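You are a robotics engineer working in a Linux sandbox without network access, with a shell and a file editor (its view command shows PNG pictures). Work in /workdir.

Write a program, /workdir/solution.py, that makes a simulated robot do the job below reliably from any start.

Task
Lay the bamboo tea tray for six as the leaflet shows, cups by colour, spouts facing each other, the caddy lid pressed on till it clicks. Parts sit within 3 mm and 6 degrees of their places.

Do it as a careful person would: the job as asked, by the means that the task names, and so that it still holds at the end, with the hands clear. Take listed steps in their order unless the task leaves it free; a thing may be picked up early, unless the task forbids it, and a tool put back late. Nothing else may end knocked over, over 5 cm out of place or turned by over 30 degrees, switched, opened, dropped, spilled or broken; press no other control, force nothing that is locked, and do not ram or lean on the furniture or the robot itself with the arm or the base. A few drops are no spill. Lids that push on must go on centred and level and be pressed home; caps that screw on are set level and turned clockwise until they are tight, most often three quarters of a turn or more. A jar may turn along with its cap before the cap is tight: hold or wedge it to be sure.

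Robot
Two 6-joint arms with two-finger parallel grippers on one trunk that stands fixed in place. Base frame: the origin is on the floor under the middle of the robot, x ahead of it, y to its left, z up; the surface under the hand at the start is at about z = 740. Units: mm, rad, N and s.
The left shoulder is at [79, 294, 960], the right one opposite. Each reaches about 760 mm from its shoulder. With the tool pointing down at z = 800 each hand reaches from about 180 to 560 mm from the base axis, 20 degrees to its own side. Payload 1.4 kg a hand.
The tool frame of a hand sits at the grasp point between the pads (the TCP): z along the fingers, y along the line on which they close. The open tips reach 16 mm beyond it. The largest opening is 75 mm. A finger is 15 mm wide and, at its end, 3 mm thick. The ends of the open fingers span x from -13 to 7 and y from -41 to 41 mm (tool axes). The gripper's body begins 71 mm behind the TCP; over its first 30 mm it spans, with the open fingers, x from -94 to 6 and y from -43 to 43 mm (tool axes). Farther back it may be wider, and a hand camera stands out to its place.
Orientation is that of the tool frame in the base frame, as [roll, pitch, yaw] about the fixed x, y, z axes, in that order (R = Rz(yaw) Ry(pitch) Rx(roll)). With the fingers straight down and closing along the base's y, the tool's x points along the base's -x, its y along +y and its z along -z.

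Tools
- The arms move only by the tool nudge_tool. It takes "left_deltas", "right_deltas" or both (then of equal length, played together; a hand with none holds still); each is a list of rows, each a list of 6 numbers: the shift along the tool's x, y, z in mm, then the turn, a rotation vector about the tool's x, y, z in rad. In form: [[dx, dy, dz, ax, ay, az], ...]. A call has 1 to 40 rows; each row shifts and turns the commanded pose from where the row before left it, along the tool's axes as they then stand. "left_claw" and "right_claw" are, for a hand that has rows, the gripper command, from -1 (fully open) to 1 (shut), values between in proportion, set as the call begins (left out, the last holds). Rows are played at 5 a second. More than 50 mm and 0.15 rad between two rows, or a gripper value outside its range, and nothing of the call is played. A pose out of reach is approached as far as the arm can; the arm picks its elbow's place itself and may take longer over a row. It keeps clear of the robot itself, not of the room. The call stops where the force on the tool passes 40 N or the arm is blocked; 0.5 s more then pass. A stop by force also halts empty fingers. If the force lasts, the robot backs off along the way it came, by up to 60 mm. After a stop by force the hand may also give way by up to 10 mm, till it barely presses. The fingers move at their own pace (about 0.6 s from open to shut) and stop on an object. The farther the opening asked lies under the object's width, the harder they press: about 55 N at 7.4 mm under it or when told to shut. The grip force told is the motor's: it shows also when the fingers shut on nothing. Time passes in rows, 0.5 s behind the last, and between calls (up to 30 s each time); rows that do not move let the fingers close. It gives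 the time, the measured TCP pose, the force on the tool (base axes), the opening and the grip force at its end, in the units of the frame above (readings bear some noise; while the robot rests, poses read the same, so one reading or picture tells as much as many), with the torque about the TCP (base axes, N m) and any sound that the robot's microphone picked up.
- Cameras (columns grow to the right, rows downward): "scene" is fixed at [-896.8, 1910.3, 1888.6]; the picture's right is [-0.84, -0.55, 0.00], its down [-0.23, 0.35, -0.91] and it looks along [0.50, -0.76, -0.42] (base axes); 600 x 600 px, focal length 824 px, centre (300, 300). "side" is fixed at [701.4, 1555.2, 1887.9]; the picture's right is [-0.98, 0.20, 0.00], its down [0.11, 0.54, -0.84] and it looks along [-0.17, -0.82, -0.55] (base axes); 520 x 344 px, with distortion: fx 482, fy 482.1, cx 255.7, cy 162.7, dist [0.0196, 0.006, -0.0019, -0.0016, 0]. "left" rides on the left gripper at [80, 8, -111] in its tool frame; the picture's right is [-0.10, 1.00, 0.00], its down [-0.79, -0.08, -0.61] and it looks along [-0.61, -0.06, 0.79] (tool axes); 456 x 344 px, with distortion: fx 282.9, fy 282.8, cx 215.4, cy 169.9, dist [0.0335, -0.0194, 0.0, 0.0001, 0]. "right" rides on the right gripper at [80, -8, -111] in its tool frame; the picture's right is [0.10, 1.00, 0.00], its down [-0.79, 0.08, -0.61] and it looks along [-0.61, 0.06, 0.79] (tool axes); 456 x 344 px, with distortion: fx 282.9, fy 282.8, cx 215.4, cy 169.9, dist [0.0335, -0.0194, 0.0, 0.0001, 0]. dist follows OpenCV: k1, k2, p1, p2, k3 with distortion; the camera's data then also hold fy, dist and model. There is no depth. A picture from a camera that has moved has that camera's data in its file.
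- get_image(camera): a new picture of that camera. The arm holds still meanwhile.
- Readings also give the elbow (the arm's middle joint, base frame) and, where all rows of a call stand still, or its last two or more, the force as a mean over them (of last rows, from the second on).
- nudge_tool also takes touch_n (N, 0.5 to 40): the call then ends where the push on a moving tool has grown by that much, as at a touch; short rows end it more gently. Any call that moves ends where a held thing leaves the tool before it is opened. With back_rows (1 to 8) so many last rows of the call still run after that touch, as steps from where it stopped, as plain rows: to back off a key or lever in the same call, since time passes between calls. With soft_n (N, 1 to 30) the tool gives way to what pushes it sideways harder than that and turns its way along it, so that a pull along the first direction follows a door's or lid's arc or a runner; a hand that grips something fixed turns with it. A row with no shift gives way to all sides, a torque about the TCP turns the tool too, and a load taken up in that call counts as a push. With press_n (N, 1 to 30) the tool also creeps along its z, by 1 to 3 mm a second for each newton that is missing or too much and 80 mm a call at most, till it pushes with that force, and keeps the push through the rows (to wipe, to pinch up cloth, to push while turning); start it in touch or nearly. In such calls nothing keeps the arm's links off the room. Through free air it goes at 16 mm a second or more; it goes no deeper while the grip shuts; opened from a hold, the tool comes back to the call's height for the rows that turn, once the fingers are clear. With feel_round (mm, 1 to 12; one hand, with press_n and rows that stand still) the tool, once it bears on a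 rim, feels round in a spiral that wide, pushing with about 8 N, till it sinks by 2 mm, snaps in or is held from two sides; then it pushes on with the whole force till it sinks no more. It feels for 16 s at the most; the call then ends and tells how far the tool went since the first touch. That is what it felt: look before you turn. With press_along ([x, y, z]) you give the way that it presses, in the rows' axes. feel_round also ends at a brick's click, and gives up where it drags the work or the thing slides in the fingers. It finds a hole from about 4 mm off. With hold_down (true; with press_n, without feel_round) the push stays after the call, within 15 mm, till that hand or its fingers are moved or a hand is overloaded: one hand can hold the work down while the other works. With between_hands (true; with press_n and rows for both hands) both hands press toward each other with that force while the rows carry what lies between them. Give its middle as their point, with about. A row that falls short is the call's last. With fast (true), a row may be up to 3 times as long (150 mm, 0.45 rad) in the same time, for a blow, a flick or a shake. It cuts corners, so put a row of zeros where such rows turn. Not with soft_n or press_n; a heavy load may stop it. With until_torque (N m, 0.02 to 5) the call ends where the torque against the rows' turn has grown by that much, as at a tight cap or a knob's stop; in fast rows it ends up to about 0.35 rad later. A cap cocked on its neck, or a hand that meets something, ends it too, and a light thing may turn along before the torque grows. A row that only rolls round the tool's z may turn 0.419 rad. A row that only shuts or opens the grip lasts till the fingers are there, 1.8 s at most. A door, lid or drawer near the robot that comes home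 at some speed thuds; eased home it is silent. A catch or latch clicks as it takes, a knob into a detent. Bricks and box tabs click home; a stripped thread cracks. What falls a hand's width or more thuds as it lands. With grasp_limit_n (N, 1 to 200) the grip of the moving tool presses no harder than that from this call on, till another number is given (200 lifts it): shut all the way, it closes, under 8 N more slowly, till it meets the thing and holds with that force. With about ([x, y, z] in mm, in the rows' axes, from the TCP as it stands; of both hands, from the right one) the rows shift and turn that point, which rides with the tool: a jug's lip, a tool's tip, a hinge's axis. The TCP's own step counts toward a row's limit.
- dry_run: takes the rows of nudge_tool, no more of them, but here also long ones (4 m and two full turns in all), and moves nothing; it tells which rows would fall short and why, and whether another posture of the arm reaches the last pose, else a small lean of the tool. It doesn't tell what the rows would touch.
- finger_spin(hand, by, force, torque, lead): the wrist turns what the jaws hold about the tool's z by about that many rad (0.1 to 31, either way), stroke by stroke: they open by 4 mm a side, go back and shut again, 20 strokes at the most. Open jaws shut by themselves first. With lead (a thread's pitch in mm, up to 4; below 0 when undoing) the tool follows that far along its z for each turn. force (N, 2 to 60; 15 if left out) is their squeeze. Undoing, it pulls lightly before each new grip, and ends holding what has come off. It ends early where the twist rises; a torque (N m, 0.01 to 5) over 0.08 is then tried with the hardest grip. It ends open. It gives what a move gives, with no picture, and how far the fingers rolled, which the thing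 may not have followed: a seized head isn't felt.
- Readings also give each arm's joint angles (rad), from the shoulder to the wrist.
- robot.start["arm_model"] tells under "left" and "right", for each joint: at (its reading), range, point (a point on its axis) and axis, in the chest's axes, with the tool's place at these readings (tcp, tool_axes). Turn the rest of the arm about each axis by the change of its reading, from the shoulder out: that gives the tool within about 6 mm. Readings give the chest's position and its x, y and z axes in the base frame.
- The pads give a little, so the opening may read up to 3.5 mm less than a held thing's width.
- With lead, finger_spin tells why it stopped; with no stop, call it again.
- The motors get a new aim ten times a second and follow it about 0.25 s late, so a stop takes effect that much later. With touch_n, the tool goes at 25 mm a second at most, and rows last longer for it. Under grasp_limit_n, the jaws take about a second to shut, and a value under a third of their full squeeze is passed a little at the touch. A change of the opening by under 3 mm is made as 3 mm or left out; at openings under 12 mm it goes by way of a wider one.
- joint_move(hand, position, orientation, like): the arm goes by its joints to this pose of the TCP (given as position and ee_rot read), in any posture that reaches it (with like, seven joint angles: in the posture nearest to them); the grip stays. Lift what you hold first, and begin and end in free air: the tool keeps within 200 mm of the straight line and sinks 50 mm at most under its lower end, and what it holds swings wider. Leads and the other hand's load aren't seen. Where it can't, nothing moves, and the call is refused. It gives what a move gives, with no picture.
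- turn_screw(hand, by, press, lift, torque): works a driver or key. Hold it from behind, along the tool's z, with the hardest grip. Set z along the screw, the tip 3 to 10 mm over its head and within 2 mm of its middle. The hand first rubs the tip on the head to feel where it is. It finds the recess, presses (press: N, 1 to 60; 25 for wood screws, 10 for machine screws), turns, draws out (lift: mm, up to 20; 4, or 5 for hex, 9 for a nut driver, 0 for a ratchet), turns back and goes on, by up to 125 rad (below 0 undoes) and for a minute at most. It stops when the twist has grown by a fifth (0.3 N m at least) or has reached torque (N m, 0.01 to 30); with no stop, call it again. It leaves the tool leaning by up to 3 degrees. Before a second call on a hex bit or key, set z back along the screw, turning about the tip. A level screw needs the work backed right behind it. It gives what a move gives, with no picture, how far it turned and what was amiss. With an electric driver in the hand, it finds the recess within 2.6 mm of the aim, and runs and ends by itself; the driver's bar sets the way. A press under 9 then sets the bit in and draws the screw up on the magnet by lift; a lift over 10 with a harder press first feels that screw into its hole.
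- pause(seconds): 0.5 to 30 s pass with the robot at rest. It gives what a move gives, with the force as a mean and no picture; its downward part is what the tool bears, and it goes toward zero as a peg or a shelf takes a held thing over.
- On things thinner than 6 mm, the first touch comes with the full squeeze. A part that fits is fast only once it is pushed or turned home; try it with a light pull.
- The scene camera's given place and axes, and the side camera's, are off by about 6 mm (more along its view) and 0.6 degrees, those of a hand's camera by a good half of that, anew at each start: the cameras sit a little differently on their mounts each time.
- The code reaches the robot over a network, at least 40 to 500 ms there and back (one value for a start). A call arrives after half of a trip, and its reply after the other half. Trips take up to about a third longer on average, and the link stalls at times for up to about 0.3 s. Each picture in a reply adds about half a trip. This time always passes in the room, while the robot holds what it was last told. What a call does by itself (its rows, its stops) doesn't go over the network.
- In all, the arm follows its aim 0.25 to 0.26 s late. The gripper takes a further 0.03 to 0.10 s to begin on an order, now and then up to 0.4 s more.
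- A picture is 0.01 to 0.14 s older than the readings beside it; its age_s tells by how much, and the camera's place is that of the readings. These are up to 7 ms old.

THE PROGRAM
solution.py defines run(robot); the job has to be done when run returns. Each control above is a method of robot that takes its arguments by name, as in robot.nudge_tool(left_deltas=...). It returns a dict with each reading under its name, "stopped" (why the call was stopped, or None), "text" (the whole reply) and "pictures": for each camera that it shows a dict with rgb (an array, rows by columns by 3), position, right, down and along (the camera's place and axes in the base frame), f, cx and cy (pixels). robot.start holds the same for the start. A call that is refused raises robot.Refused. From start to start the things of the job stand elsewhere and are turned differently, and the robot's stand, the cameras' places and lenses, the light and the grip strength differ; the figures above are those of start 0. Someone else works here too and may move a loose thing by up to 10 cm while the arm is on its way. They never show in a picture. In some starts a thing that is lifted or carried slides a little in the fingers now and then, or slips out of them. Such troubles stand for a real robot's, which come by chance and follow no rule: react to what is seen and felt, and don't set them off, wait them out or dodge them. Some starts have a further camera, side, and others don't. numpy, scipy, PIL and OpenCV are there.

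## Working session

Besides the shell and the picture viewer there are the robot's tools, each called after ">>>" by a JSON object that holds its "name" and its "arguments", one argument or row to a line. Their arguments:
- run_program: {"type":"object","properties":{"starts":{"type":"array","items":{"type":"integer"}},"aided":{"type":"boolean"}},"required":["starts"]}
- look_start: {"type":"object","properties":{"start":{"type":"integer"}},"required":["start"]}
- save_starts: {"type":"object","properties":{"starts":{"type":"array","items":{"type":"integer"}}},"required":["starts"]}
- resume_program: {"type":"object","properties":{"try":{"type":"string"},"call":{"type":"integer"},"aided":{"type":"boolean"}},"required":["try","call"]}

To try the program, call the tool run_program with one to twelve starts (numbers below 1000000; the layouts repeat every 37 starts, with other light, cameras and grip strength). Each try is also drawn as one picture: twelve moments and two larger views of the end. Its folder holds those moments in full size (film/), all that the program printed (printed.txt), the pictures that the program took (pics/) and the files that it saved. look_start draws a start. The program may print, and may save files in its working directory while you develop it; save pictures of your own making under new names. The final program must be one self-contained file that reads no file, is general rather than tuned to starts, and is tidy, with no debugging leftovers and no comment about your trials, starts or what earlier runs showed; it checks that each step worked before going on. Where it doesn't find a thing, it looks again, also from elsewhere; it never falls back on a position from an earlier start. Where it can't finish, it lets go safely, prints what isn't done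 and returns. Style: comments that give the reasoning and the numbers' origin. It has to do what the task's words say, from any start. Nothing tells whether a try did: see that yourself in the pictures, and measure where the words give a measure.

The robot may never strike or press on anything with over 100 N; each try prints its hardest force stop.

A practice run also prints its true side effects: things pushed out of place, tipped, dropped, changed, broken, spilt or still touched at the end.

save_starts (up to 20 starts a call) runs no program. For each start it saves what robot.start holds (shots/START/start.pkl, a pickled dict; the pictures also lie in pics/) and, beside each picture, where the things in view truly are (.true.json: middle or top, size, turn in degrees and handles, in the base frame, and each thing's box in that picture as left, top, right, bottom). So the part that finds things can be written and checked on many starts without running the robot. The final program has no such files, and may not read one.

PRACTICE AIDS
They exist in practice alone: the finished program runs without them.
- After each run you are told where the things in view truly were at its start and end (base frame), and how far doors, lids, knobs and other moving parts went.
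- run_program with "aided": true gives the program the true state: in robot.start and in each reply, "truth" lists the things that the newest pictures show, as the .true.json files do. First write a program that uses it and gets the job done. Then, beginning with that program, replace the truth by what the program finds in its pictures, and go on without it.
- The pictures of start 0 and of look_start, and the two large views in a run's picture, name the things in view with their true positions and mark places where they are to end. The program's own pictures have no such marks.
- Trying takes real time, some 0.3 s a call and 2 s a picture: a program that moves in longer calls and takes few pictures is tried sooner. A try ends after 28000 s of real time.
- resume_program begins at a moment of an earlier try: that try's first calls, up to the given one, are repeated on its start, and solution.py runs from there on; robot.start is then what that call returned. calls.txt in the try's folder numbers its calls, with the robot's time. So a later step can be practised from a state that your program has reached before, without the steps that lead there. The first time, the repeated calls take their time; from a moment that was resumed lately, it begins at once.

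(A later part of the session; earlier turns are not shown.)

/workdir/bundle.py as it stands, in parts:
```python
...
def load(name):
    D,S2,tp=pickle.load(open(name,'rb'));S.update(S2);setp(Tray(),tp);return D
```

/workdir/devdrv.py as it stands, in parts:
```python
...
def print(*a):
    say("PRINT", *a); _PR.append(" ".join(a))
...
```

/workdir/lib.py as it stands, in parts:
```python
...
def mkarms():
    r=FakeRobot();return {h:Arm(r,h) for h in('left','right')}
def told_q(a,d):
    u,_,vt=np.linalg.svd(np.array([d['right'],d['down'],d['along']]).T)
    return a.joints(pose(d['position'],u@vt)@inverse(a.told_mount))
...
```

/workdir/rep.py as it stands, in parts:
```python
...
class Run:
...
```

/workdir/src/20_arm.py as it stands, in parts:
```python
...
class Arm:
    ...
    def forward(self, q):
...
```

View /workdir/v/a.png

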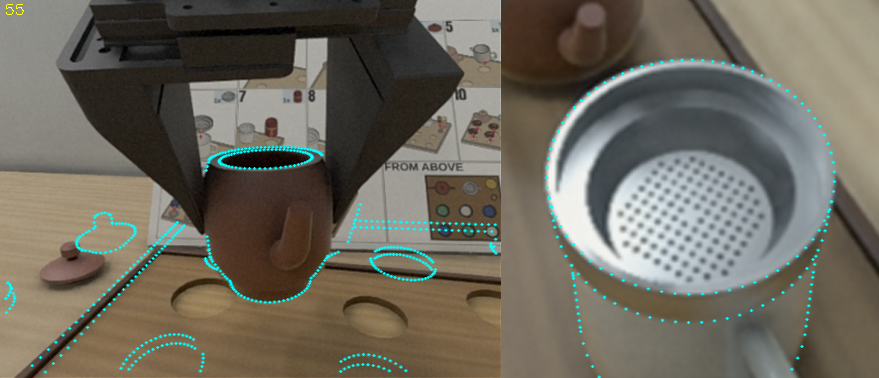

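```bash
cd /workdir; cat > f10.py <<'EOF'
from rep import *
A=mkarms();D=[]
for d in sorted(glob.glob('runs/019_*')+glob.glob('runs/020_*')):
    r=Run(os.path.basename(d))
    for n,e in r.looks.items():
        a=A[e['arm']];q=e['before']['arms'][e['arm']=='right']['q'];dd=json.load(open(r.files[n]));t=told_q(a,dd)
        q=q.copy();dq=t-q;q[0]=t[0] if abs(dq[0])<.0035 else q[0]
        x=(a.forward(t)-a.forward(q))[:3,3];D.append(x)
        if np.linalg.norm(x)>1.5: print(d[5:],n,x,1000*dq,dd.get('age_s'))
D=np.array(D);print(len(D),np.median(D,0),np.percentile(np.abs(D),[50,90,99],axis=0))
EOF
python3 f10.py; sed -n 52,57p runs/020_start11/calls.txt; cat runs/020_start11/pics/*55*.json | head -30 | tr -d '\n '; ls runs/020_start11/pics | tail -5
```

```text
019_start0 138 [-0.97 -1.57  0.07] [-3.75 -0.28  0.22  0.01  0.65 -3.42] 0.039
019_start0 156 [-1.74 -1.84 -0.48] [-5.01  0.7   0.43  2.    0.29 -1.18] 0.026
019_start0 167 [-0.83 -1.52 -0.07] [-3.52  0.99 -1.56  1.13  0.54 -2.92] 0.03
019_start0 172 [-0.23  1.76 -0.03] [ 3.59 -1.01  1.77  0.48 -0.99 -0.23] 0.024
019_start0 202 [-1.95  1.63  0.5 ] [ 4.75 -5.61  8.61 -2.55  0.19  0.15] 0.036
019_start0 204 [-2.15  1.01 -0.12] [ 4.11 -4.84  9.59 -2.55 -0.29 -0.61] 0.042
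019_start0 225 [-2.28  1.4  -0.26] [ 4.62 -5.02  9.42 -4.83 -0.14  1.07] 0.046
019_start0 227 [-2.31  1.34 -0.07] [ 4.35 -3.09  4.79  0.52  0.97 -0.49] 0.028
019_start0 248 [-1.47 -0.31  0.04] [ 3.18 -5.83 10.18 -3.78  1.15 -0.01] 0.021
019_start0 250 [-3.05  1.68 -0.23] [ 5.52 -4.39  8.37  0.92  0.08 -0.64] 0.042
019_start0 275 [-1.52  0.19 -0.15] [-2.09 -6.88 13.5  -5.79 -0.1  -1.02] 0.034
019_start0 283 [-1.91  1.43 -0.31] [ 3.84 -3.36  6.53 -1.32  1.   -1.39] 0.026
019_start0 285 [-1.82  1.52 -0.46] [ 4.1  -3.67  7.95 -3.82  0.42 -0.07] 0.035
019_start0 304 [-1.79  0.97 -0.5 ] [ 3.95 -5.59 11.94 -5.57 -2.59  2.31] 0.038
019_start0 321 [-1.85  1.38 -0.15] [ 4.31 -4.53  7.81 -2.46  0.56  0.8 ] 0.027
019_start0 325 [-1.68  1.79 -0.04] [ 5.5  -1.59  2.82  0.46 -0.81  0.53] 0.047
019_start0 343 [-2.03  1.57 -0.15] [ 4.55 -3.97  6.45 -1.1   1.71 -0.98] 0.024
019_start0 347 [-1.82  1.89  0.04] [ 5.5  -2.12  3.33  0.43 -0.03  1.35] 0.037
019_start0 366 [-1.72  1.55  0.31] [ 5.09 -4.95  6.61 -2.01 -0.52 -0.16] 0.032
019_start0 370 [-1.6   1.9  -0.06] [ 4.95 -1.31  2.47  0.38  0.92  1.01] 0.018
019_start0 389 [-1.82  1.72 -0.03] [ 5.5  -2.58  4.17  0.36 -0.52  0.19] 0.022
019_start0 393 [-1.74  1.65 -0.12] [ 4.79 -4.32  7.85 -3.48  0.71 -0.67] 0.049
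019_start0 433 [-1.71  1.31  0.08] [ 3.81 -5.01  8.25 -2.75 -0.34 -1.5 ] 0.037
019_start0 440 [-1.93  1.07 -0.19] [ 3.97 -1.06  2.51 -0.21  0.8   0.05] 0.021
019_start0 442 [-2.4   0.88 -0.04] [ 4.64 -3.48  6.61 -2.46  0.04  0.32] 0.019
019_start0 501 [-2.29 -1.55  0.28] [-5.27 -0.7   0.12  1.21  0.94 -3.7 ] 0.042
019_start0 543 [-1.64  1.14 -0.09] [ 7.02 -2.63  3.94 -0.22 -1.36  3.01] 0.045
019_start0 550 [-2.31  0.97  0.26] [ 6.24 -2.47  3.08  0.1  -0.75  1.99] 0.027
019_start0 574 [-1.75  0.85 -0.24] [ 4.97 -1.44  3.37 -1.24  1.07  0.02] 0.022
019_start0 576 [-1.62  1.29 -0.09] [ 5.82 -0.66  1.56 -0.42  0.5   1.95] 0.04
019_start0 596 [-2.06  0.81 -0.05] [ 3.87 -4.69  8.66 -4.15  0.76 -0.26] 0.026
019_start0 598 [-2.47  1.19 -0.64] [ 5.06 -1.26  4.71 -2.09  0.1   1.29] 0.045
019_start0 627 [-1.37 -1.26  0.13] [-3.63 -0.82  0.93 -0.2  -0.53 -2.82] 0.03
019_start0 640 [-1.51  1.6  -0.19] [ 3.67 -5.47 10.61 -4.57  0.1  -0.54] 0.025
019_start0 648 [-1.65  1.6  -0.4 ] [ 6.08 -0.93  2.96 -0.82 -1.1   1.04] 0.021
019_start0 650 [-1.8   1.32 -0.66] [ 5.45  0.72  1.83  0.26 -0.21 -0.39] 0.021
019_start0 674 [-1.21 -1.08 -0.1 ] [-3.95  0.25  0.14  0.67 -1.04 -2.44] 0.047
019_start0 698 [-2.6   0.66  0.23] [ 6.03 -1.48  1.7   3.2   0.07  1.01] 0.035
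019_start0 700 [-1.99  0.99 -0.06] [ 5.2  -1.67  3.08 -1.35  0.52  1.35] 0.037
019_start0 744 [-2.74  0.52 -0.74] [ 6.67 -2.9   6.51 -0.73 -0.19  1.75] 0.043
019_start0 764 [-2.23  1.34 -0.18] [ 4.71 -2.02  3.82  2.71  0.6  -0.53] 0.048
019_start0 768 [-1.61  1.65  0.1 ] [ 4.63 -2.84  4.42 -1.04  0.78 -0.71] 0.037
019_start0 789 [-1.73  1.61 -0.1 ] [ 4.98 -4.16  7.02 -2.55 -0.09  0.67] 0.018
019_start0 791 [-1.48 -0.34 -0.15] [-1.87 -3.97  7.07 -0.2   0.59  0.2 ] 0.031
019_start0 793 [-1.97  1.68 -0.03] [ 5.17 -3.31  5.68 -0.79  0.29  0.37] 0.021
019_start0 811 [-1.85  1.39 -0.15] [ 4.57 -2.57  4.63  0.53  0.35 -0.97] 0.022
019_start0 815 [-1.07  2.23  0.88] [ 5.24 -1.99 -0.1   0.07  0.86 -0.18] 0.041
019_start0 834 [-1.87  1.66  0.27] [ 5.16 -5.1   7.02 -1.99  0.17  0.21] 0.032
019_start0 838 [-1.71  1.33  0.04] [ 4.36 -3.7   6.04 -1.55  0.13 -1.18] 0.038
019_start0 841 [-1.14 -1.21 -0.08] [-3.77 -1.36  2.48 -0.92  0.76 -2.38] 0.048
019_start0 846 [-1.85  1.36  0.12] [ 7.22 -1.09  0.78  1.23 -1.21  3.17] 0.028
019_start0 866 [-1.85  1.56 -0.1 ] [ 5.2  -2.87  4.92  0.   -0.63  0.3 ] 0.034
019_start0 870 [-1.66  1.96  0.27] [ 5.48 -2.67  3.45 -0.5   0.3  -0.27] 0.018
019_start0 888 [-1.69  1.56 -0.04] [ 4.63 -3.78  6.17 -1.78  0.68 -0.16] 0.026
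019_start0 890 [-1.42 -0.46 -0.24] [-2.17 -4.52  8.31 -1.22  0.04 -1.13] 0.048
019_start0 892 [-1.61  1.37 -0.06] [ 4.18 -3.28  5.84 -1.93  0.68 -1.71] 0.029
019_start0 912 [-1.88  1.66  0.04] [ 4.9  -3.    4.59  0.3   1.   -0.35] 0.028
019_start0 916 [-1.49  1.57  0.1 ] [ 4.3  -2.99  4.69 -1.69  1.1  -1.5 ] 0.021
019_start0 934 [-1.69  1.27 -0.26] [ 4.59 -3.31  6.23 -1.48 -0.85 -0.12] 0.031
019_start0 938 [-1.73  1.66  0.22] [ 5.22 -4.04  5.92 -1.79 -0.51 -0.2 ] 0.029
019_start0 946 [-2.1   0.97  0.01] [ 6.08 -3.53  4.23 -0.82  0.36  2.29] 0.037
019_start1 121 [-0.33  0.34 -1.53] [-3.48  2.41  1.55 -0.67  0.87 -1.41] 0.027
019_start1 146 [-1.6   1.99 -0.1 ] [ 5.4  -2.49  4.71 -2.07  0.25  3.03] 0.039
019_start1 162 [-1.62 -0.21  0.16] [-3.88 -3.43  3.45  1.2  -0.27  0.1 ] 0.028
019_start1 170 [-1.66  1.63  0.03] [ 4.72 -2.93  5.04 -1.9   0.1   2.61] 0.049
019_start1 184 [-0.15  0.09  1.69] [-1.79 -3.27 -1.09  2.64  0.54  1.5 ] 0.022
019_start1 194 [-1.69  1.56 -0.19] [ 4.41 -4.4   8.51 -3.9  -0.09  2.16] 0.041
019_start1 196 [-1.51  1.8  -0.43] [ 4.36 -2.22  5.87 -2.82  1.41  0.59] 0.027
019_start1 218 [-1.37  1.93  0.07] [ 4.97 -2.82  4.58 -1.19  0.04  2.16] 0.044
019_start1 220 [-1.05  1.64 -0.1 ] [ 3.7  -2.6   4.97 -2.73  1.28  1.31] 0.022
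019_start1 222 [-1.34  1.5   0.11] [ 3.69 -2.62  4.26 -0.62  0.97  1.57] 0.045
019_start1 240 [-1.45  1.8  -0.17] [ 4.61 -3.34  6.43 -2.87  0.32  2.23] 0.029
019_start1 282 [-1.63 -1.76  0.02] [ -3.76   6.6  -13.06   7.09  -0.49  -0.42] 0.051
019_start1 297 [-1.8   1.23 -0.  ] [ 5.65 -1.32  1.98 -1.14 -1.07  3.85] 0.037
019_start1 350 [-1.28 -0.88  0.11] [-3.96 -1.46  1.77 -0.37  0.73 -1.04] 0.025
019_start1 356 [-1.47 -0.82  0.05] [-4.   -2.11  3.43 -1.79  0.16 -0.72] 0.044
019_start1 377 [-1.2  -1.14  0.41] [-3.68  0.4  -2.5   2.62  0.86 -1.6 ] 0.043
019_start1 379 [-1.39 -1.   -0.08] [-3.54  0.34 -0.34  0.57 -0.29 -0.13] 0.043
019_start1 389 [-1.42 -0.89  0.02] [-3.96 -0.62  1.04 -0.3   1.2  -0.25] 0.028
019_start1 397 [-1.51  1.26 -0.09] [ 4.77 -2.53  3.36  0.2   0.62  1.5 ] 0.041
019_start1 401 [-1.61  1.44 -0.18] [ 5.85 -2.12  3.46 -0.12 -0.87  3.49] 0.033
019_start1 410 [-1.39  1.11 -0.07] [ 4.03 -1.99  3.21 -0.72  1.31  2.19] 0.048
019_start1 412 [-1.83  1.13 -0.16] [ 5.21 -2.35  4.15 -0.61  0.3   2.96] 0.044
019_start1 433 [-2.44  0.63  0.21] [ 4.91 -2.92  4.69 -2.25  0.04  2.69] 0.036
019_start1 463 [-2.08  0.91  0.1 ] [ 5.27 -1.76  2.41 -0.91  0.18  2.16] 0.046
019_start1 465 [-2.19  0.81  0.19] [ 5.25 -1.81  2.38 -0.33  0.59  2.02] 0.044
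019_start1 488 [-2.27  0.75 -0.01] [ 5.72 -3.39  4.57 -1.16  1.11  3.34] 0.038
019_start1 490 [-1.87  0.61  0.19] [ 5.26 -2.18  2.55  0.46  0.05  2.53] 0.05
019_start1 518 [-1.48  0.89  0.06] [ 5.62 -2.94  3.65 -1.38  0.06  2.65] 0.041
019_start1 520 [-1.53  1.2  -0.08] [ 6.11 -1.45  2.53 -1.05  1.08  2.24] 0.044
019_start1 538 [-1.79 -0.56  0.07] [-3.72  0.6  -1.38  1.5  -0.44 -0.19] 0.047
019_start1 543 [-0.93  1.42  0.06] [ 3.98 -3.2   3.48  1.08  1.01  2.34] 0.043
019_start1 550 [-2.01  1.32 -0.09] [ 5.05 -0.96  2.06 -0.64 -0.23  3.56] 0.021
019_start1 576 [-1.43 -0.85 -0.29] [-3.52 -0.96  2.96 -2.26  0.18 -0.84] 0.036
019_start1 580 [-1.31 -1.02 -0.22] [-3.97  0.14  0.59 -0.75  1.32 -0.57] 0.049
019_start1 604 [-1.65  1.39 -0.13] [ 5.32 -1.71  3.16  0.17  0.2   4.67] 0.049
019_start1 606 [-1.56  1.5  -0.26] [ 5.64 -2.32  4.66 -2.68  0.29  3.07] 0.032
019_start1 647 [-1.95 -0.66  0.19] [-4.24  0.78 -1.67  0.38  0.25 -0.36] 0.047
019_start1 728 [ 1.49  0.11 -0.58] [ 4.33  1.98 -1.16  0.57 -4.08  1.31] 0.025
019_start1 743 [1.5  0.16 0.39] [ 4.01  0.48 -2.49  2.5  -2.75  0.24] 0.05
019_start1 757 [-1.46  0.85 -0.08] [ 5.28 -0.93  1.15  1.3   0.12  3.93] 0.036
019_start1 762 [-1.73 -0.4   0.09] [-3.62  0.32 -0.81  0.44  0.4  -1.77] 0.032
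019_start1 770 [-1.68  0.81  0.04] [ 6.88 -3.58  3.31 -0.06 -1.79  4.22] 0.023
019_start1 775 [-1.84 -0.64 -0.18] [-4.34  1.99 -2.41  1.09  1.45 -1.28] 0.051
019_start1 780 [-1.54 -0.08  0.35] [-3.87 -4.15  3.84 -0.4   0.25  0.68] 0.049
019_start1 783 [-1.4   0.83  0.02] [ 5.4  -2.57  2.39 -0.08 -0.17  3.01] 0.034
019_start1 788 [-1.73 -0.89  0.83] [-3.55  1.36 -5.09  3.23 -0.44 -1.36] 0.04
019_start2 52 [-0.18 -2.2   0.2 ] [ -4.44   6.76 -13.58   6.58   1.7   -2.4 ] 0.099
019_start2 54 [-0.88 -1.62  0.02] [-3.89  2.82 -5.83  5.55  1.37 -1.34] 0.12
019_start2 56 [-0.93 -1.75  0.13] [-3.64  0.26 -1.06  1.22 -0.11 -2.12] 0.116
019_start2 58 [-1.03 -1.87 -0.2 ] [-4.57  1.37 -2.06  1.84  1.97 -2.58] 0.126
019_start2 60 [-0.84 -1.69 -0.22] [-3.63  1.01 -1.12  0.78  0.14 -0.53] 0.099
019_start2 62 [-0.91 -1.79  0.25] [-3.99  0.51 -2.1   2.28  0.61 -1.14] 0.112
019_start2 81 [-1.15 -1.63 -0.15] [-4.43  0.81 -1.26  2.17  2.41 -1.67] 0.11
019_start2 83 [-0.96 -1.64 -0.03] [-3.91  0.97 -1.9   2.1   1.19 -1.73] 0.107
019_start2 96 [-0.64 -1.55  0.28] [-3.86  2.37 -5.9   5.17  2.18 -1.02] 0.127
019_start2 108 [-0.83 -1.7  -0.2 ] [-3.78  2.31 -3.67  3.03  1.03 -2.3 ] 0.121
019_start2 114 [-0.58 -1.52  0.18] [-3.51  1.58 -3.71  2.85  1.38 -0.56] 0.122
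019_start2 116 [-0.92 -1.56 -0.22] [-3.68  1.8  -2.73  2.86  0.89 -0.98] 0.099
019_start2 126 [-1.17 -1.4  -0.07] [-4.13  1.83 -3.11  5.03 -0.11  0.24] 0.116
019_start2 134 [-0.94 -1.31  0.03] [-3.5   0.47 -0.93  1.03  0.24 -0.53] 0.111
019_start2 138 [-0.34 -1.66 -0.14] [-4.32  3.11 -4.05  2.82  1.09 -1.14] 0.109
019_start2 146 [-1.05 -1.7   0.07] [-3.79  0.73 -1.84  2.44  0.07 -0.35] 0.113
019_start2 170 [-1.42 -1.06 -0.63] [-4.56 -0.41  3.01  0.28 -0.27 -1.14] 0.11
019_start2 174 [-1.12 -0.99 -0.36] [-4.17 -2.76  4.93 -2.24  0.89 -1.28] 0.099
019_start2 176 [-1.41 -1.24 -0.06] [-5.33 -4.12  4.86 -0.75  1.29 -1.92] 0.126
019_start2 178 [-1.51 -1.11 -0.19] [-4.15 -3.83  5.44 -1.12  0.06 -1.92] 0.096
019_start2 182 [-1.14 -1.27 -0.26] [-4.23 -1.96  4.14 -2.2   1.25 -2.42] 0.098
019_start2 190 [-1.56 -0.43 -0.18] [  2.19 -16.29  32.25 -15.72   1.68  -0.1 ] 0.106
019_start2 192 [-1.48 -0.44  0.16] [  2.16 -11.13  20.86 -10.     1.68  -1.2 ] 0.12
019_start2 194 [-1.47 -0.4   0.13] [-1.51 -8.84 16.46 -6.81  1.84 -0.99] 0.118
019_start2 196 [-0.58 -2.19 -0.14] [-3.61 -8.88 17.54 -7.93  1.32 -0.57] 0.101
019_start2 198 [-0.48 -2.23 -0.23] [-3.72 -7.61 15.38 -6.29  1.45 -1.85] 0.115
019_start2 200 [-1.74 -0.48 -0.34] [ -3.36 -10.19  20.92 -10.14   2.07  -1.05] 0.108
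019_start2 207 [-1.68 -0.37 -0.17] [-3.28 -9.9  19.89 -9.76  2.51 -1.21] 0.118
019_start2 210 [-1.64 -0.52  0.09] [ -3.15 -10.26  19.    -7.32   1.64  -1.35] 0.119
019_start2 212 [-2.37 -0.55 -0.81] [-4.86 -2.85  6.86 -1.33  0.97 -3.39] 0.095
019_start2 221 [-1.44 -0.13  0.52] [  0.21 -10.84  18.63  -7.19   3.96  -2.8 ] 0.109
019_start2 225 [-1.5  -0.37 -0.56] [  2.49 -11.08  23.39 -12.31   2.31  -0.06] 0.114
019_start2 251 [-1.37 -0.36 -0.69] [ 2.73 -5.55 12.95 -5.6   0.71  0.13] 0.105
019_start2 255 [-1.42 -0.29 -0.42] [ 0.08 -7.98 16.79 -8.93  1.45 -0.69] 0.101
019_start2 281 [-1.58 -0.36 -0.61] [-2.79 -8.98 19.12 -9.36  1.35 -1.03] 0.107
019_start2 283 [-1.67 -2.35 -0.41] [-4.43 -9.52 19.86 -8.9   1.93 -1.03] 0.117
019_start2 292 [-1.65 -0.18 -0.66] [ 3.27 -4.86 10.36 -3.85  2.7  -0.05] 0.127
019_start2 294 [-1.39 -0.63 -0.42] [ 0.99 -5.13 10.37 -4.23 -0.55  0.7 ] 0.101
019_start2 296 [-1.57 -0.19 -0.69] [ 0.01 -4.84 10.98 -5.3   2.42  0.48] 0.124
019_start2 300 [-1.45 -0.47 -0.32] [-2.17 -5.67 11.19 -5.1   0.45  0.85] 0.107
019_start2 305 [-1.54 -0.22 -0.24] [-2.89 -5.87 11.05 -4.84  2.13  0.32] 0.1
019_start2 307 [-1.56 -0.19 -0.61] [-2.98 -4.86 10.66 -4.83  2.24  0.86] 0.103
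019_start2 345 [-1.15 -1.74 -0.1 ] [-3.58  4.56 -9.33  6.98  0.95 -0.55] 0.122
019_start2 349 [-0.98 -2.02  0.1 ] [ -3.81   6.23 -13.47   9.74   1.38  -0.88] 0.123
019_start2 352 [-1.14 -1.54  0.12] [-3.56  3.87 -9.13  7.89  1.96 -1.35] 0.127
019_start2 357 [-1.39 -1.66  0.03] [-3.96  1.12 -2.34  1.48  1.65 -0.61] 0.128
019_start2 363 [-1.18 -1.67  0.44] [-3.61  2.65 -7.57  6.47  1.43 -1.36] 0.113
019_start2 365 [-1.46 -1.99 -0.62] [-4.3   4.75 -7.66  5.25  1.62 -2.01] 0.12
019_start2 373 [-1.13 -1.78  0.24] [-3.8   3.99 -9.65  7.89  1.7  -0.75] 0.117
019_start2 377 [-1.53 -1.82 -0.39] [-4.63  2.96 -4.74  3.36  3.31 -2.28] 0.114
019_start2 380 [-1.25 -1.92 -0.17] [-3.77  4.49 -8.96  6.55  0.44 -0.14] 0.121
019_start2 385 [-1.37 -1.99  0.23] [-4.12  2.97 -7.17  5.41  1.17 -1.2 ] 0.117
019_start2 392 [-1.32 -1.58  0.03] [-3.72  2.51 -5.76  5.01  1.64 -1.35] 0.097
019_start2 395 [-1.31 -1.65  0.36] [-3.79  1.95 -5.78  5.15  1.88 -1.98] 0.122
019_start2 399 [-1.38 -1.81  0.41] [-4.02  1.81 -5.52  4.58  1.28 -0.47] 0.099
019_start2 401 [-1.68 -1.76  0.12] [-3.98  1.9  -5.11  5.24  0.23 -1.1 ] 0.126
019_start2 403 [-1.31 -1.77  0.19] [-3.75  2.79 -6.81  5.51  0.89 -0.91] 0.113
019_start2 405 [-1.15 -1.82  0.39] [-4.1   2.45 -6.51  4.73  2.87 -1.92] 0.121
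019_start2 407 [-1.02 -1.86  0.16] [-3.51  3.93 -8.8   6.2   0.91 -1.25] 0.108
019_start2 409 [-1.16 -1.95  0.63] [-3.97  3.36 -9.6   7.61  1.65 -1.18] 0.098
019_start2 414 [-1.21 -1.78 -0.04] [-3.5   4.24 -9.16  7.33  0.39 -0.82] 0.098
019_start2 417 [-1.34 -1.86  0.46] [-3.66  3.03 -8.63  7.52 -0.07 -0.44] 0.103
019_start2 419 [-1.67 -2.16 -0.12] [-4.72  4.64 -9.78  8.1   1.26 -1.03] 0.123
019_start2 422 [-1.23 -1.75  0.05] [-3.9   3.26 -7.2   5.57  1.82 -0.71] 0.126
019_start2 425 [-1.17 -1.77  0.04] [-3.61  4.13 -9.11  7.19  1.18 -1.62] 0.125
019_start2 427 [-1.33 -1.89 -0.02] [-3.86  3.21 -6.71  4.89  0.88 -1.8 ] 0.126
019_start2 429 [-1.28 -1.57  0.11] [-3.55  2.35 -5.69  4.91  1.17 -0.99] 0.113
019_start2 431 [-1.18 -1.94  0.36] [-4.05  3.24 -8.18  6.12  1.93 -1.52] 0.103
019_start2 433 [-1.51 -1.57 -0.08] [-3.98  2.78 -6.21  6.04  1.76 -0.82] 0.109
019_start2 435 [-1.3  -1.78  0.31] [-3.67  3.14 -8.18  6.95  0.46 -0.34] 0.1
019_start2 445 [-1.18 -1.66  0.09] [-3.52  3.79 -8.74  7.31  0.99 -0.63] 0.116
019_start2 447 [-1.65 -1.52  0.2 ] [-3.9   1.02 -3.7   4.62  1.09 -1.16] 0.107
019_start2 450 [-1.29 -2.04  0.31] [-4.12  3.65 -9.    6.91  1.27 -1.16] 0.11
019_start2 454 [-0.66 -1.4  -0.04] [-4.09  1.52 -2.32  1.46  1.72 -1.52] 0.111
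019_start2 467 [-2.3   0.6  -0.06] [ 4.03 -6.76 11.97 -6.01  0.53  1.47] 0.105
019_start2 479 [-2.86 -0.94 -1.73] [-0.78 -4.63 14.77 -3.85  0.94 -0.54] 0.102
019_start2 485 [-0.3  -1.78  0.14] [-4.03 -4.2   7.09 -2.76  1.93 -0.07] 0.123
019_start2 550 [-1.22 -1.12  0.21] [-3.77  1.97 -4.53  5.03  1.57 -1.51] 0.113
019_start2 552 [-1.29 -1.39 -0.03] [-4.03  2.57 -4.73  4.6   0.66 -1.26] 0.12
019_start2 554 [-1.29 -1.28  0.21] [-3.64  1.11 -2.95  3.71  0.   -1.19] 0.12
019_start2 558 [-1.46 -1.07  0.3 ] [-3.54  0.13 -1.39  3.48  0.09 -1.4 ] 0.099
019_start2 560 [-1.19 -1.29 -0.08] [-3.71  3.38 -6.1   5.74  0.79 -2.02] 0.126
019_start2 568 [-1.4  -1.3   0.26] [-3.64 -0.06 -0.93  2.22 -0.48 -1.05] 0.114
< truncated lines 191-214 >
..._start2 738 [-1.58 -1.04 -0.44] [-3.86  0.07  1.63  0.26  0.84 -1.38] 0.123
019_start2 741 [-1.09 -1.62  0.16] [-4.04  3.29 -6.88  5.53  0.4  -1.  ] 0.101
019_start2 744 [-1.49 -1.47  0.16] [-4.4   1.25 -3.04  3.69  0.81 -1.4 ] 0.098
019_start2 746 [-1.08 -1.52  0.17] [-3.94  4.09 -8.43  7.11  0.83 -1.73] 0.117
019_start2 749 [-0.95 -1.22  0.1 ] [-3.53  2.19 -4.56  3.96  1.02 -0.04] 0.112
019_start2 752 [-1.12 -1.35  0.12] [-3.93  1.55 -3.42  3.19  1.23 -1.22] 0.113
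019_start2 759 [-0.91 -1.39  0.18] [-3.67  1.5  -3.58  2.77  1.31 -2.13] 0.119
019_start2 807 [-1.03 -1.15 -0.07] [-4.46  0.79 -0.95  1.58  1.21 -2.67] 0.11
019_start2 826 [-2.04  0.53 -0.41] [ 3.51 -2.55  6.1  -2.5   2.11  0.32] 0.12
019_start2 843 [-0.27 -1.77  0.18] [-5.32 -1.75  1.93 -0.89  1.68 -1.24] 0.097
019_start2 851 [-1.75 -1.21  0.48] [-4.31  2.35 -6.33  6.    0.52 -1.33] 0.124
019_start2 857 [-1.63 -1.06 -0.2 ] [-4.1   1.86 -2.83  2.93  0.74 -0.75] 0.128
019_start2 861 [-1.35 -1.18  0.11] [-3.91  2.18 -4.62  3.88  1.23 -1.1 ] 0.111
019_start2 864 [-1.21 -1.04 -0.16] [-3.52  1.79 -2.77  1.95  1.4  -1.45] 0.123
019_start2 872 [-1.66 -1.06  0.09] [-3.76  0.46 -1.34  1.93 -0.3  -1.05] 0.103
019_start2 882 [-2.33  0.31 -0.24] [ 3.88 -6.21  9.1  -3.1   1.47 -0.36] 0.121
019_start2 904 [-1.04 -1.12 -0.02] [-4.29  0.13 -0.11  0.6   0.53 -1.05] 0.128
019_start2 907 [-2.24  0.25 -0.07] [ 3.62 -5.85  7.84 -1.76  1.25  0.32] 0.12
019_start2 917 [-2.21  0.33 -0.25] [ 3.82 -5.22  7.77 -2.11  1.36 -0.35] 0.104
019_start3 52 [ 0.05 -1.84  0.04] [-4.22  2.76 -5.34  0.28  3.53 -1.14] 0.034
019_start3 56 [-0.08 -1.6  -0.18] [-3.67  1.51 -2.04 -0.71  2.45  0.34] 0.019
019_start3 58 [ 0.13 -1.9   0.03] [-4.68  3.15 -6.06  1.44  4.9  -1.53] 0.034
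019_start3 64 [-0.08 -1.5   0.35] [-3.68  0.29 -1.82 -0.1   3.18  0.08] 0.018
019_start3 76 [ 0.   -1.88  0.21] [-4.57  3.77 -7.83  2.45  4.37 -0.97] 0.037
019_start3 80 [ 0.34 -1.73  0.42] [ -3.98   4.6  -10.07   3.84   3.65   0.84] 0.017
019_start3 82 [-0.2  -1.66  0.05] [-3.98  2.83 -5.48  2.38  3.08 -0.51] 0.024
019_start3 89 [ 0.14 -1.79  0.01] [-4.04  1.78 -3.05 -1.17  3.29 -0.37] 0.035
019_start3 91 [ 0.13 -1.61  0.42] [-3.8   4.   -9.05  4.2   3.34  0.21] 0.035
019_start3 96 [ 0.27 -1.79 -0.18] [-3.76  3.8  -6.17  0.63  2.67 -0.28] 0.028
019_start3 98 [ 0.14 -1.96 -0.05] [-4.15  4.02 -7.17  1.68  2.66 -0.35] 0.017
019_start3 111 [ 0.03 -1.81  0.05] [-3.82  1.99 -3.69  0.02  2.45 -0.81] 0.026
019_start3 114 [ 0.29 -1.69  0.26] [-3.53  1.87 -4.16 -0.46  2.43  0.09] 0.048
019_start3 118 [ 0.05 -1.47  0.34] [-3.88  2.48 -5.85  2.24  4.16  0.22] 0.027
019_start3 137 [ 0.17 -1.85  0.26] [-3.92  2.46 -5.42  0.45  2.66 -0.57] 0.031
019_start3 161 [ 0.17 -1.62  0.15] [-3.51  3.32 -6.77  1.77  2.31  0.76] 0.036
019_start3 186 [ 0.2  -1.69  0.22] [-3.66  2.62 -4.89  1.56  2.35  1.82] 0.046
019_start3 190 [ 0.28 -1.49  0.25] [-3.58  1.09 -1.78 -1.83  3.85 -0.11] 0.037
019_start3 192 [ 0.07 -1.97  0.46] [-3.88  1.54 -3.89  0.85  1.38  1.1 ] 0.026
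019_start3 197 [ 0.3  -1.54  0.35] [-3.56  2.58 -5.8   2.89  3.13  1.74] 0.037
019_start3 232 [ 0.2  -1.51  0.46] [-3.53  1.33 -3.58 -0.03  3.19  0.86] 0.047
019_start3 269 [ 1.35 -1.54 -0.07] [-4.64 -2.86  5.12 -6.1   0.32 -2.47] 0.026
019_start3 271 [ 1.1  -2.3   0.24] [-6.29 -4.5   6.85 -5.57  1.71 -2.7 ] 0.047
019_start3 279 [ 1.33 -2.15  0.31] [-4.57 -4.25  7.77 -6.91  0.82 -2.06] 0.018
019_start3 281 [ 1.19 -2.58  0.54] [-5.26 -4.77  7.57 -5.12  1.13 -1.48] 0.025
019_start3 283 [ 1.42 -2.29  0.41] [-4.78 -3.57  6.02 -5.51  0.26 -1.04] 0.021
019_start3 290 [ 1.16 -2.05 -0.25] [-4.74 -2.93  7.55 -7.44  2.26 -1.54] 0.034
019_start3 293 [ 1.4  -2.26  0.22] [-4.83 -4.62  8.93 -8.    0.84 -1.29] 0.046
019_start3 295 [-0.71 -1.31 -0.76] [-6.59  2.92  0.42 -1.5   3.7  -2.59] 0.039
019_start3 305 [1.62 0.08 0.27] [ 1.85  2.57 -6.64  0.93  2.29 -0.7 ] 0.026
019_start3 307 [ 0.69 -1.4  -0.09] [-5.35  1.66 -1.41 -2.78  2.27 -2.86] 0.037
019_start3 318 [ 1.45 -2.14  0.08] [-5.17 -1.99  4.22 -4.5   2.77 -2.75] 0.04
019_start3 320 [ 1.28 -2.34  0.47] [-5.09 -2.84  4.06 -2.89  1.81 -2.46] 0.036
019_start3 322 [ 1.09 -2.57 -0.24] [-5.01 -4.56 10.16 -7.66  0.71 -2.15] 0.017
019_start3 324 [ 1.03 -2.29  0.41] [-5.11 -6.65 12.08 -9.08  2.86 -2.71] 0.025
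019_start3 326 [ 1.45 -2.46  0.3 ] [-5.44 -5.04  9.44 -8.11  1.65 -1.32] 0.05
019_start3 334 [ 1.03 -1.78  0.5 ] [-3.69 -4.64  7.79 -6.48  0.49 -1.4 ] 0.049
019_start3 337 [ 1.25 -2.19  0.3 ] [-4.77 -5.54 10.27 -8.13  1.54 -1.89] 0.024
019_start3 339 [ 0.43 -2.56  0.15] [-4.48 -4.48  9.15 -6.79  1.53 -0.53] 0.045
019_start3 350 [ 0.62 -2.63  0.24] [-5.54 -3.19  6.07 -4.95  2.24 -1.46] 0.034
019_start3 352 [ 0.94 -2.83  0.14] [-6.   -2.54  5.68 -5.96  2.16 -1.7 ] 0.034
019_start3 354 [ 1.09 -2.59  0.03] [-5.94 -1.44  4.28 -5.62  3.31 -2.14] 0.046
019_start3 356 [ 0.82 -2.4   0.3 ] [-5.5  -1.79  3.41 -3.33  3.36 -2.02] 0.045
019_start3 358 [ 0.88 -2.62 -0.04] [-5.59 -1.44  3.97 -4.22  2.32 -2.12] 0.05
019_start3 360 [ 0.83 -1.84 -0.03] [-4.38 -1.56  4.82 -6.34  2.94 -2.28] 0.039
019_start3 362 [ 1.24 -2.62  0.08] [-5.88  0.79 -1.14  0.17  2.96 -3.32] 0.048
019_start3 366 [ 0.83 -2.57 -0.14] [-5.32 -1.44  4.25 -4.58  1.52 -0.9 ] 0.049
019_start3 370 [ 0.91 -2.71  0.24] [-5.61 -2.29  4.49 -4.5   1.62 -1.19] 0.021
019_start3 373 [ 0.89 -2.39  0.16] [-5.41 -1.19  2.72 -2.93  3.14 -2.6 ] 0.048
019_start3 375 [ 1.04 -2.74  0.15] [-5.97 -1.25  2.9  -3.47  2.41 -1.11] 0.027
019_start3 381 [ 0.61 -2.65  0.26] [-5.76 -2.26  4.14 -2.56  3.43 -3.74] 0.031
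019_start3 384 [ 0.84 -2.65  0.38] [-5.84 -2.38  4.07 -3.59  3.01 -1.48] 0.047
019_start3 386 [ 0.09 -2.65  0.23] [-4.67 -4.53  9.48 -7.35  2.84 -0.7 ] 0.017
019_start3 396 [-0.72 -0.1  -2.12] [ 0.88  1.47  6.14 -6.68  1.32 -0.15] 0.032
019_start3 398 [ 0.44 -1.79  0.32] [-3.98 -3.42  6.78 -7.51  2.55 -1.18] 0.028
019_start3 400 [ 0.73 -1.96  0.25] [-4.54 -1.93  3.64 -4.41  2.51 -0.23] 0.034
019_start3 410 [ 0.49 -2.11  0.02] [-4.65 -2.3   4.7  -4.4   2.8  -0.76] 0.049
019_start3 412 [ 1.17 -2.44 -0.25] [-5.29 -1.8   4.85 -5.37  1.28 -0.13] 0.03
019_start3 437 [-0.62 -1.92  0.52] [ -3.68   6.96 -15.02   7.06   1.93   2.13] 0.046
019_start3 441 [-0.48 -1.55 -0.14] [ -3.67   5.83 -11.23   6.55   4.17   1.71] 0.021
019_start3 443 [-0.57 -1.73  0.28] [-3.85  4.2  -9.15  4.77  3.99  0.52] 0.019
019_start3 445 [-0.53 -1.94  0.49] [ -3.82   4.55 -10.5    5.4    3.02   0.96] 0.032
019_start3 447 [-0.52 -1.85  0.3 ] [-3.75  4.35 -9.36  4.47  3.04  1.48] 0.017
019_start3 454 [-0.46 -1.78  0.3 ] [-3.9   4.39 -9.8   5.42  4.38  0.49] 0.045
019_start3 481 [ 1.4  -0.15  0.96] [-1.7   1.52 -6.7   3.    3.12 -0.12] 0.031
019_start3 495 [ 0.72 -1.59 -0.39] [-3.72 -2.17  6.65 -7.01  1.38 -1.71] 0.027
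019_start3 500 [ 0.83 -1.78  0.26] [-4.38 -4.14  7.85 -7.34  2.23 -2.39] 0.022
019_start3 503 [ 1.12 -2.03  0.22] [-5.05 -3.52  6.07 -5.26  1.9  -1.97] 0.034
019_start3 506 [ 0.84 -1.93  0.53] [-3.65  1.99 -4.94 -0.05  1.62  1.31] 0.042
019_start3 515 [-0.65 -1.69  0.04] [-3.8   2.99 -5.3   1.78  2.22  1.79] 0.021
019_start3 517 [-0.5  -1.51  0.12] [-3.54  2.66 -5.41  2.59  2.75  1.76] 0.021
019_start3 563 [ 1.57 -1.43  0.27] [-4.93 -1.89  2.18 -2.31  0.56 -1.51] 0.05
019_start3 565 [ 1.54 -1.7  -0.03] [-5.11 -2.53  4.6  -4.39 -0.22 -1.1 ] 0.046
019_start3 567 [ 1.69 -1.36  0.49] [-4.73 -2.43  2.18 -2.5   0.08 -2.36] 0.031
019_start3 572 [ 1.43 -1.24  0.4 ] [-4.22 -2.91  3.5  -3.54 -0.01 -1.14] 0.032
019_start3 575 [ 2.09 -1.88  0.29] [-5.97 -2.57  3.17 -3.57 -0.46 -3.06] 0.037
019_start3 577 [ 1.25 -1.67  0.  ] [-5.11 -0.17  0.03 -3.3   1.41 -1.65] 0.045
019_start3 591 [ 1.5  -1.14  0.35] [-4.86 -2.01  1.53 -3.45  1.17 -3.27] 0.038
019_start3 593 [ 1.   -1.05  0.55] [-3.62 -3.14  2.7  -2.97  0.18 -1.87] 0.03
019_start3 595 [ 1.5  -1.37  0.04] [-5.42 -2.15  3.21 -5.43  1.07 -2.05] 0.018
019_start3 601 [ 1.25 -1.38  0.29] [-4.94 -3.09  3.8  -4.78  0.6  -1.65] 0.04
019_start3 604 [ 1.47 -1.45  0.38] [-4.88 -1.87  1.19 -2.43 -0.39 -2.33] 0.035
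019_start3 606 [ 0.42 -1.61  0.02] [-5.54  0.07  0.41 -2.96  2.55 -0.46] 0.039
019_start3 618 [ 1.74 -2.06  0.25] [-4.88 -6.09 11.43 -8.87  0.49 -1.56] 0.034
019_start3 620 [ 1.86 -1.89  0.27] [-4.64 -4.81  8.88 -7.49  0.1  -2.28] 0.036
019_start3 622 [ 1.73 -1.77  0.07] [-4.73 -4.68  9.47 -8.29  1.2  -1.36] 0.031
019_start3 624 [ 1.81 -2.19  0.27] [-5.48 -5.93 10.97 -8.27  1.77 -2.1 ] 0.04
019_start3 628 [ 1.35 -1.76  0.34] [-4.27 -5.64 10.12 -7.47  1.57 -2.17] 0.022
019_start3 631 [ 1.81 -2.07  0.49] [-4.95 -7.11 12.37 -9.04  0.76 -2.75] 0.018
019_start3 671 [ 1.56 -1.46  0.16] [-4.52 -0.9   0.86 -3.6   0.67 -2.06] 0.033
019_start3 673 [ 1.87 -1.58  0.13] [-4.98  0.65 -1.87 -2.04  0.64 -3.04] 0.045
019_start3 675 [ 1.74 -1.79 -0.02] [-5.59 -0.22  0.39 -3.44  1.34 -2.35] 0.03
019_start3 677 [ 1.46 -1.46  0.22] [-4.32 -0.65  0.17 -2.25  0.08 -0.32] 0.022
019_start3 681 [ 1.22 -1.42  0.18] [-4.17 -1.31  1.57 -3.09  0.79 -2.05] 0.023
019_start3 684 [ 1.69 -1.52  0.2 ] [-5.02 -0.48 -0.04 -2.95  1.18 -0.8 ] 0.034
019_start3 687 [ 0.54 -2.15 -0.63] [-4.6   1.27  0.13 -1.23  2.14 -0.73] 0.042
019_start3 707 [ 0.23 -1.33  0.65] [-4.3   0.02 -2.59  0.38  3.76 -0.02] 0.018
019_start3 710 [ 1.46 -0.3   0.5 ] [-0.03  2.15 -4.38 -0.11  3.16  1.39] 0.025
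019_start3 725 [ 1.77 -1.51  0.31] [-5.06 -3.41  4.6  -5.05 -0.17 -1.71] 0.026
019_start3 727 [ 1.61 -0.94  0.37] [-3.64 -1.7   1.3  -2.8  -0.54 -2.79] 0.033
019_start3 733 [ 1.02 -1.22  0.48] [-3.63 -3.85  4.79 -3.59  0.24 -0.91] 0.023
019_start3 736 [ 1.25 -1.74  0.46] [-4.89 -2.69  2.8  -0.92  0.57 -1.75] 0.023
019_start3 746 [-0.7  -1.29  0.5 ] [-3.88  2.27 -6.2   3.29  3.63 -0.48] 0.024
019_start3 769 [ 1.53 -2.1   0.28] [-5.57 -3.28  4.95 -5.53  1.56 -2.89] 0.045
019_start3 772 [-0.02 -1.61  0.5 ] [-3.89  2.2  -5.76  2.56  2.46 -1.  ] 0.023
019_start3 779 [ 1.32 -2.1   0.53] [-5.45 -3.17  3.76 -3.71  1.87 -3.26] 0.044
019_start3 782 [ 0.12 -2.    0.03] [-5.18  2.93 -5.12  0.47  4.4  -0.42] 0.023
019_start3 789 [ 1.42 -2.09  0.23] [-5.37 -2.89  4.45 -4.75  1.07 -1.89] 0.024
020_start10 53 [-0.51 -1.89  0.66] [-3.56 -2.41  2.1  -2.42 -0.64 -0.53] 0.035
020_start10 57 [-0.73 -2.06  0.26] [-4.28 -0.66  0.32 -0.78  0.15 -0.54] 0.028
020_start10 59 [-0.64 -1.92 -0.18] [-3.69 -0.16  1.17 -2.25 -0.59 -0.84] 0.04
020_start10 67 [-0.42 -1.8   0.13] [-3.64 -1.04  1.66 -2.92  0.37 -0.56] 0.036
020_start10 80 [-0.83 -2.21  0.32] [-4.31 -2.34  3.28 -2.98 -0.76 -0.82] 0.041
020_start10 82 [-0.66 -2.27  0.23] [-4.33 -1.04  1.24 -2.37 -0.61 -1.14] 0.044
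020_start10 84 [-0.67 -2.22  0.6 ] [-4.62 -1.5   0.61 -1.39  0.5  -0.74] 0.054
020_start10 86 [-0.76 -1.95  0.14] [-3.76 -2.31  3.88 -3.52 -1.13  0.59] 0.053
020_start10 88 [-0.77 -2.02  0.46] [-3.77 -1.11  0.4  -0.6  -1.29 -0.34] 0.046
020_start10 90 [-0.73 -2.08 -0.12] [-3.91 -1.35  3.2  -3.71 -0.84 -1.5 ] 0.043
020_start10 100 [-0.59 -1.77  0.37] [-3.59 -0.92  0.41 -0.91  0.11 -0.97] 0.048
020_start10 112 [-0.64 -2.06  0.37] [-4.29  1.05 -3.29  1.74  0.61 -0.69] 0.031
020_start10 114 [-0.77 -1.64  0.46] [-3.53 -1.95  1.92 -1.24 -0.12  0.48] 0.024
020_start10 116 [-0.2  -2.09  0.31] [-3.58  2.34 -5.43  1.98 -1.11  0.75] 0.047
020_start10 118 [-0.59 -1.93  0.47] [-3.77 -0.12 -1.5   0.54 -0.14 -0.9 ] 0.036
020_start10 120 [-0.08 -2.18  0.4 ] [-3.63  3.46 -7.88  3.48 -0.74 -0.47] 0.043
020_start10 131 [-0.52 -2.24  0.31] [-4.22  1.84 -4.58  2.13 -0.22 -0.83] 0.05
020_start10 133 [-0.59 -1.86  0.35] [-3.95 -0.44 -0.43 -0.37  0.3   0.89] 0.03
020_start10 140 [-0.26 -2.    0.65] [-3.82  2.39 -6.97  4.17  0.49 -0.86] 0.036
020_start10 154 [-1.86 -0.82 -1.36] [  0.6  -10.96  26.32 -10.91  -0.08  -1.22] 0.03
020_start10 156 [ 0.29 -2.31  0.22] [-4.1  -6.94 12.57 -5.36 -0.19  0.19] 0.027
020_start10 158 [ 0.45 -2.7  -0.01] [-4.52 -7.34 13.95 -6.78 -1.34 -0.87] 0.046
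020_start10 160 [ 0.47 -2.6  -0.01] [-4.34 -6.08 11.35 -5.13 -1.48 -1.29] 0.042
020_start10 162 [ 0.26 -2.75 -0.19] [ -4.13 -10.67  20.93 -11.86  -2.46   0.71] 0.049
020_start10 164 [ 0.32 -2.53  0.04] [-4.13 -6.02 10.99 -4.66 -1.49 -1.59] 0.025
020_start10 167 [ 0.12 -2.4  -0.01] [-4.07 -7.07 13.62 -6.4  -0.32 -1.2 ] 0.031
020_start10 170 [ 0.52 -2.84  0.33] [-4.77 -7.56 12.97 -5.84 -1.52 -0.36] 0.027
020_start10 177 [ 0.45 -2.43  0.13] [-4.21 -7.91 14.8  -8.56 -0.93 -0.76] 0.036
020_start10 180 [ 0.3  -2.6   0.09] [-4.15 -8.6  15.65 -7.33 -1.69 -0.93] 0.042
020_start10 182 [-0.94 -1.3  -0.38] [-6.48 -2.2   4.9  -6.46  0.7  -4.33] 0.038
020_start10 194 [ 0.14 -2.48 -0.17] [-3.85 -6.4  12.47 -6.8  -0.73 -0.68] 0.041
020_start10 196 [ 0.09 -2.8  -0.18] [-4.33 -5.96 11.4  -4.81 -0.27 -2.63] 0.027
020_start10 198 [ 0.36 -2.55 -0.52] [-4.25 -6.05 13.45 -8.73 -0.31 -1.31] 0.03
020_start10 202 [ 0.27 -2.75 -0.14] [-4.36 -5.92 11.45 -5.85 -0.78 -1.25] 0.03
020_start10 205 [ 0.19 -2.75 -0.51] [-4.43 -7.26 15.12 -8.22 -0.16 -1.67] 0.042
020_start10 207 [-0.41 -2.47 -0.18] [-4.2  -6.22 12.64 -7.47 -1.69  0.73] 0.042
020_start4 43 [-0.54  1.49  0.21] [ 5.26 -0.76 -0.05  0.54 -0.86  1.52] 0.023
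020_start4 76 [-0.22  1.94  0.3 ] [ 5.35 -1.97  1.75 -0.77 -1.    0.71] 0.044
020_start4 107 [0.06 2.03 0.3 ] [ 3.85 -2.06  2.63 -1.6   0.55  1.07] 0.045
020_start4 131 [-1.53  2.68 -0.24] [  4.01 -11.48  24.28 -14.37   0.26   1.41] 0.031
020_start5 226 [ 0.62  2.23 -0.08] [ 5.26  3.2  -4.97  1.14 -1.15  1.19] 0.018
020_start5 228 [0.23 1.51 0.08] [ 4.05  2.47 -4.53  3.26 -2.2   3.07] 0.031
020_start5 256 [0.19 1.76 0.08] [ 4.34  2.28 -3.88  2.27 -0.95  0.77] 0.036
020_start5 309 [-0.42  1.44  0.12] [ 4.8   1.96 -3.29  1.08 -1.87  0.41] 0.022
020_start5 438 [ 1.64  0.97 -0.09] [ 3.78 -1.05  2.37 -2.79 -0.08  0.37] 0.021
020_start5 441 [0.58 1.52 0.56] [ 6.05 -0.52 -2.26  2.13 -1.2   2.46] 0.023
020_start5 450 [0.96 1.93 0.63] [ 6.1   2.37 -6.42  2.56 -2.62  2.67] 0.029
020_start5 569 [1.58 1.09 0.82] [-3.1   1.54 -6.65 -0.19 -1.   -1.79] 0.047
020_start5 663 [ 1.78 -0.1  -0.03] [-3.51  4.2  -6.07  1.92 -1.01 -1.08] 0.033
020_start5 696 [ 1.88  0.6  -0.06] [ 3.61 -0.48  1.41 -2.17 -0.13  0.85] 0.044
020_start6 52 [-0.3  -2.17  0.16] [ -3.85   8.21 -16.67   8.87   1.57  -0.75] 0.03
020_start6 67 [-0.33 -1.74  0.22] [-3.61  2.69 -5.97  2.15  3.1  -1.66] 0.04
020_start7 93 [-1.28 -1.46  0.26] [-3.69 -4.41  7.2  -3.11 -0.35 -0.21] 0.03
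020_start7 113 [0.33 1.69 0.15] [ 3.66 -1.35  1.9  -1.74 -0.13  0.27] 0.033
020_start7 138 [0.27 1.92 0.19] [ 5.47 -0.79  0.59  0.42 -0.41  2.76] 0.05
020_start7 146 [-1.2   1.84  0.79] [ 4.6   1.45 -6.29  5.98 -1.21  0.88] 0.055
020_start7 148 [-0.43  1.88  0.69] [ 3.86 -0.41 -2.01 -0.19 -0.62  0.65] 0.023
020_start7 183 [-1.47  2.28  0.44] [ 5.44 -0.89 -0.05  0.51 -0.94  1.23] 0.044
1301 [-0.18 -0.16  0.08] [[0.66 0.31 0.18]
 [1.51 1.79 0.49]
 [2.29 2.63 0.87]]
52 109.0 s nudge_tool
53 111.0 s nudge_tool
54 114.5 s nudge_tool
55 114.6 s get_image
56 119.6 s nudge_tool
57 122.3 s nudge_tool
047_right.png
052_left.json
052_left.png
067_left.json
067_left.pngcat: 'runs/020_start11/pics/*55*.json': No such file or directory
```

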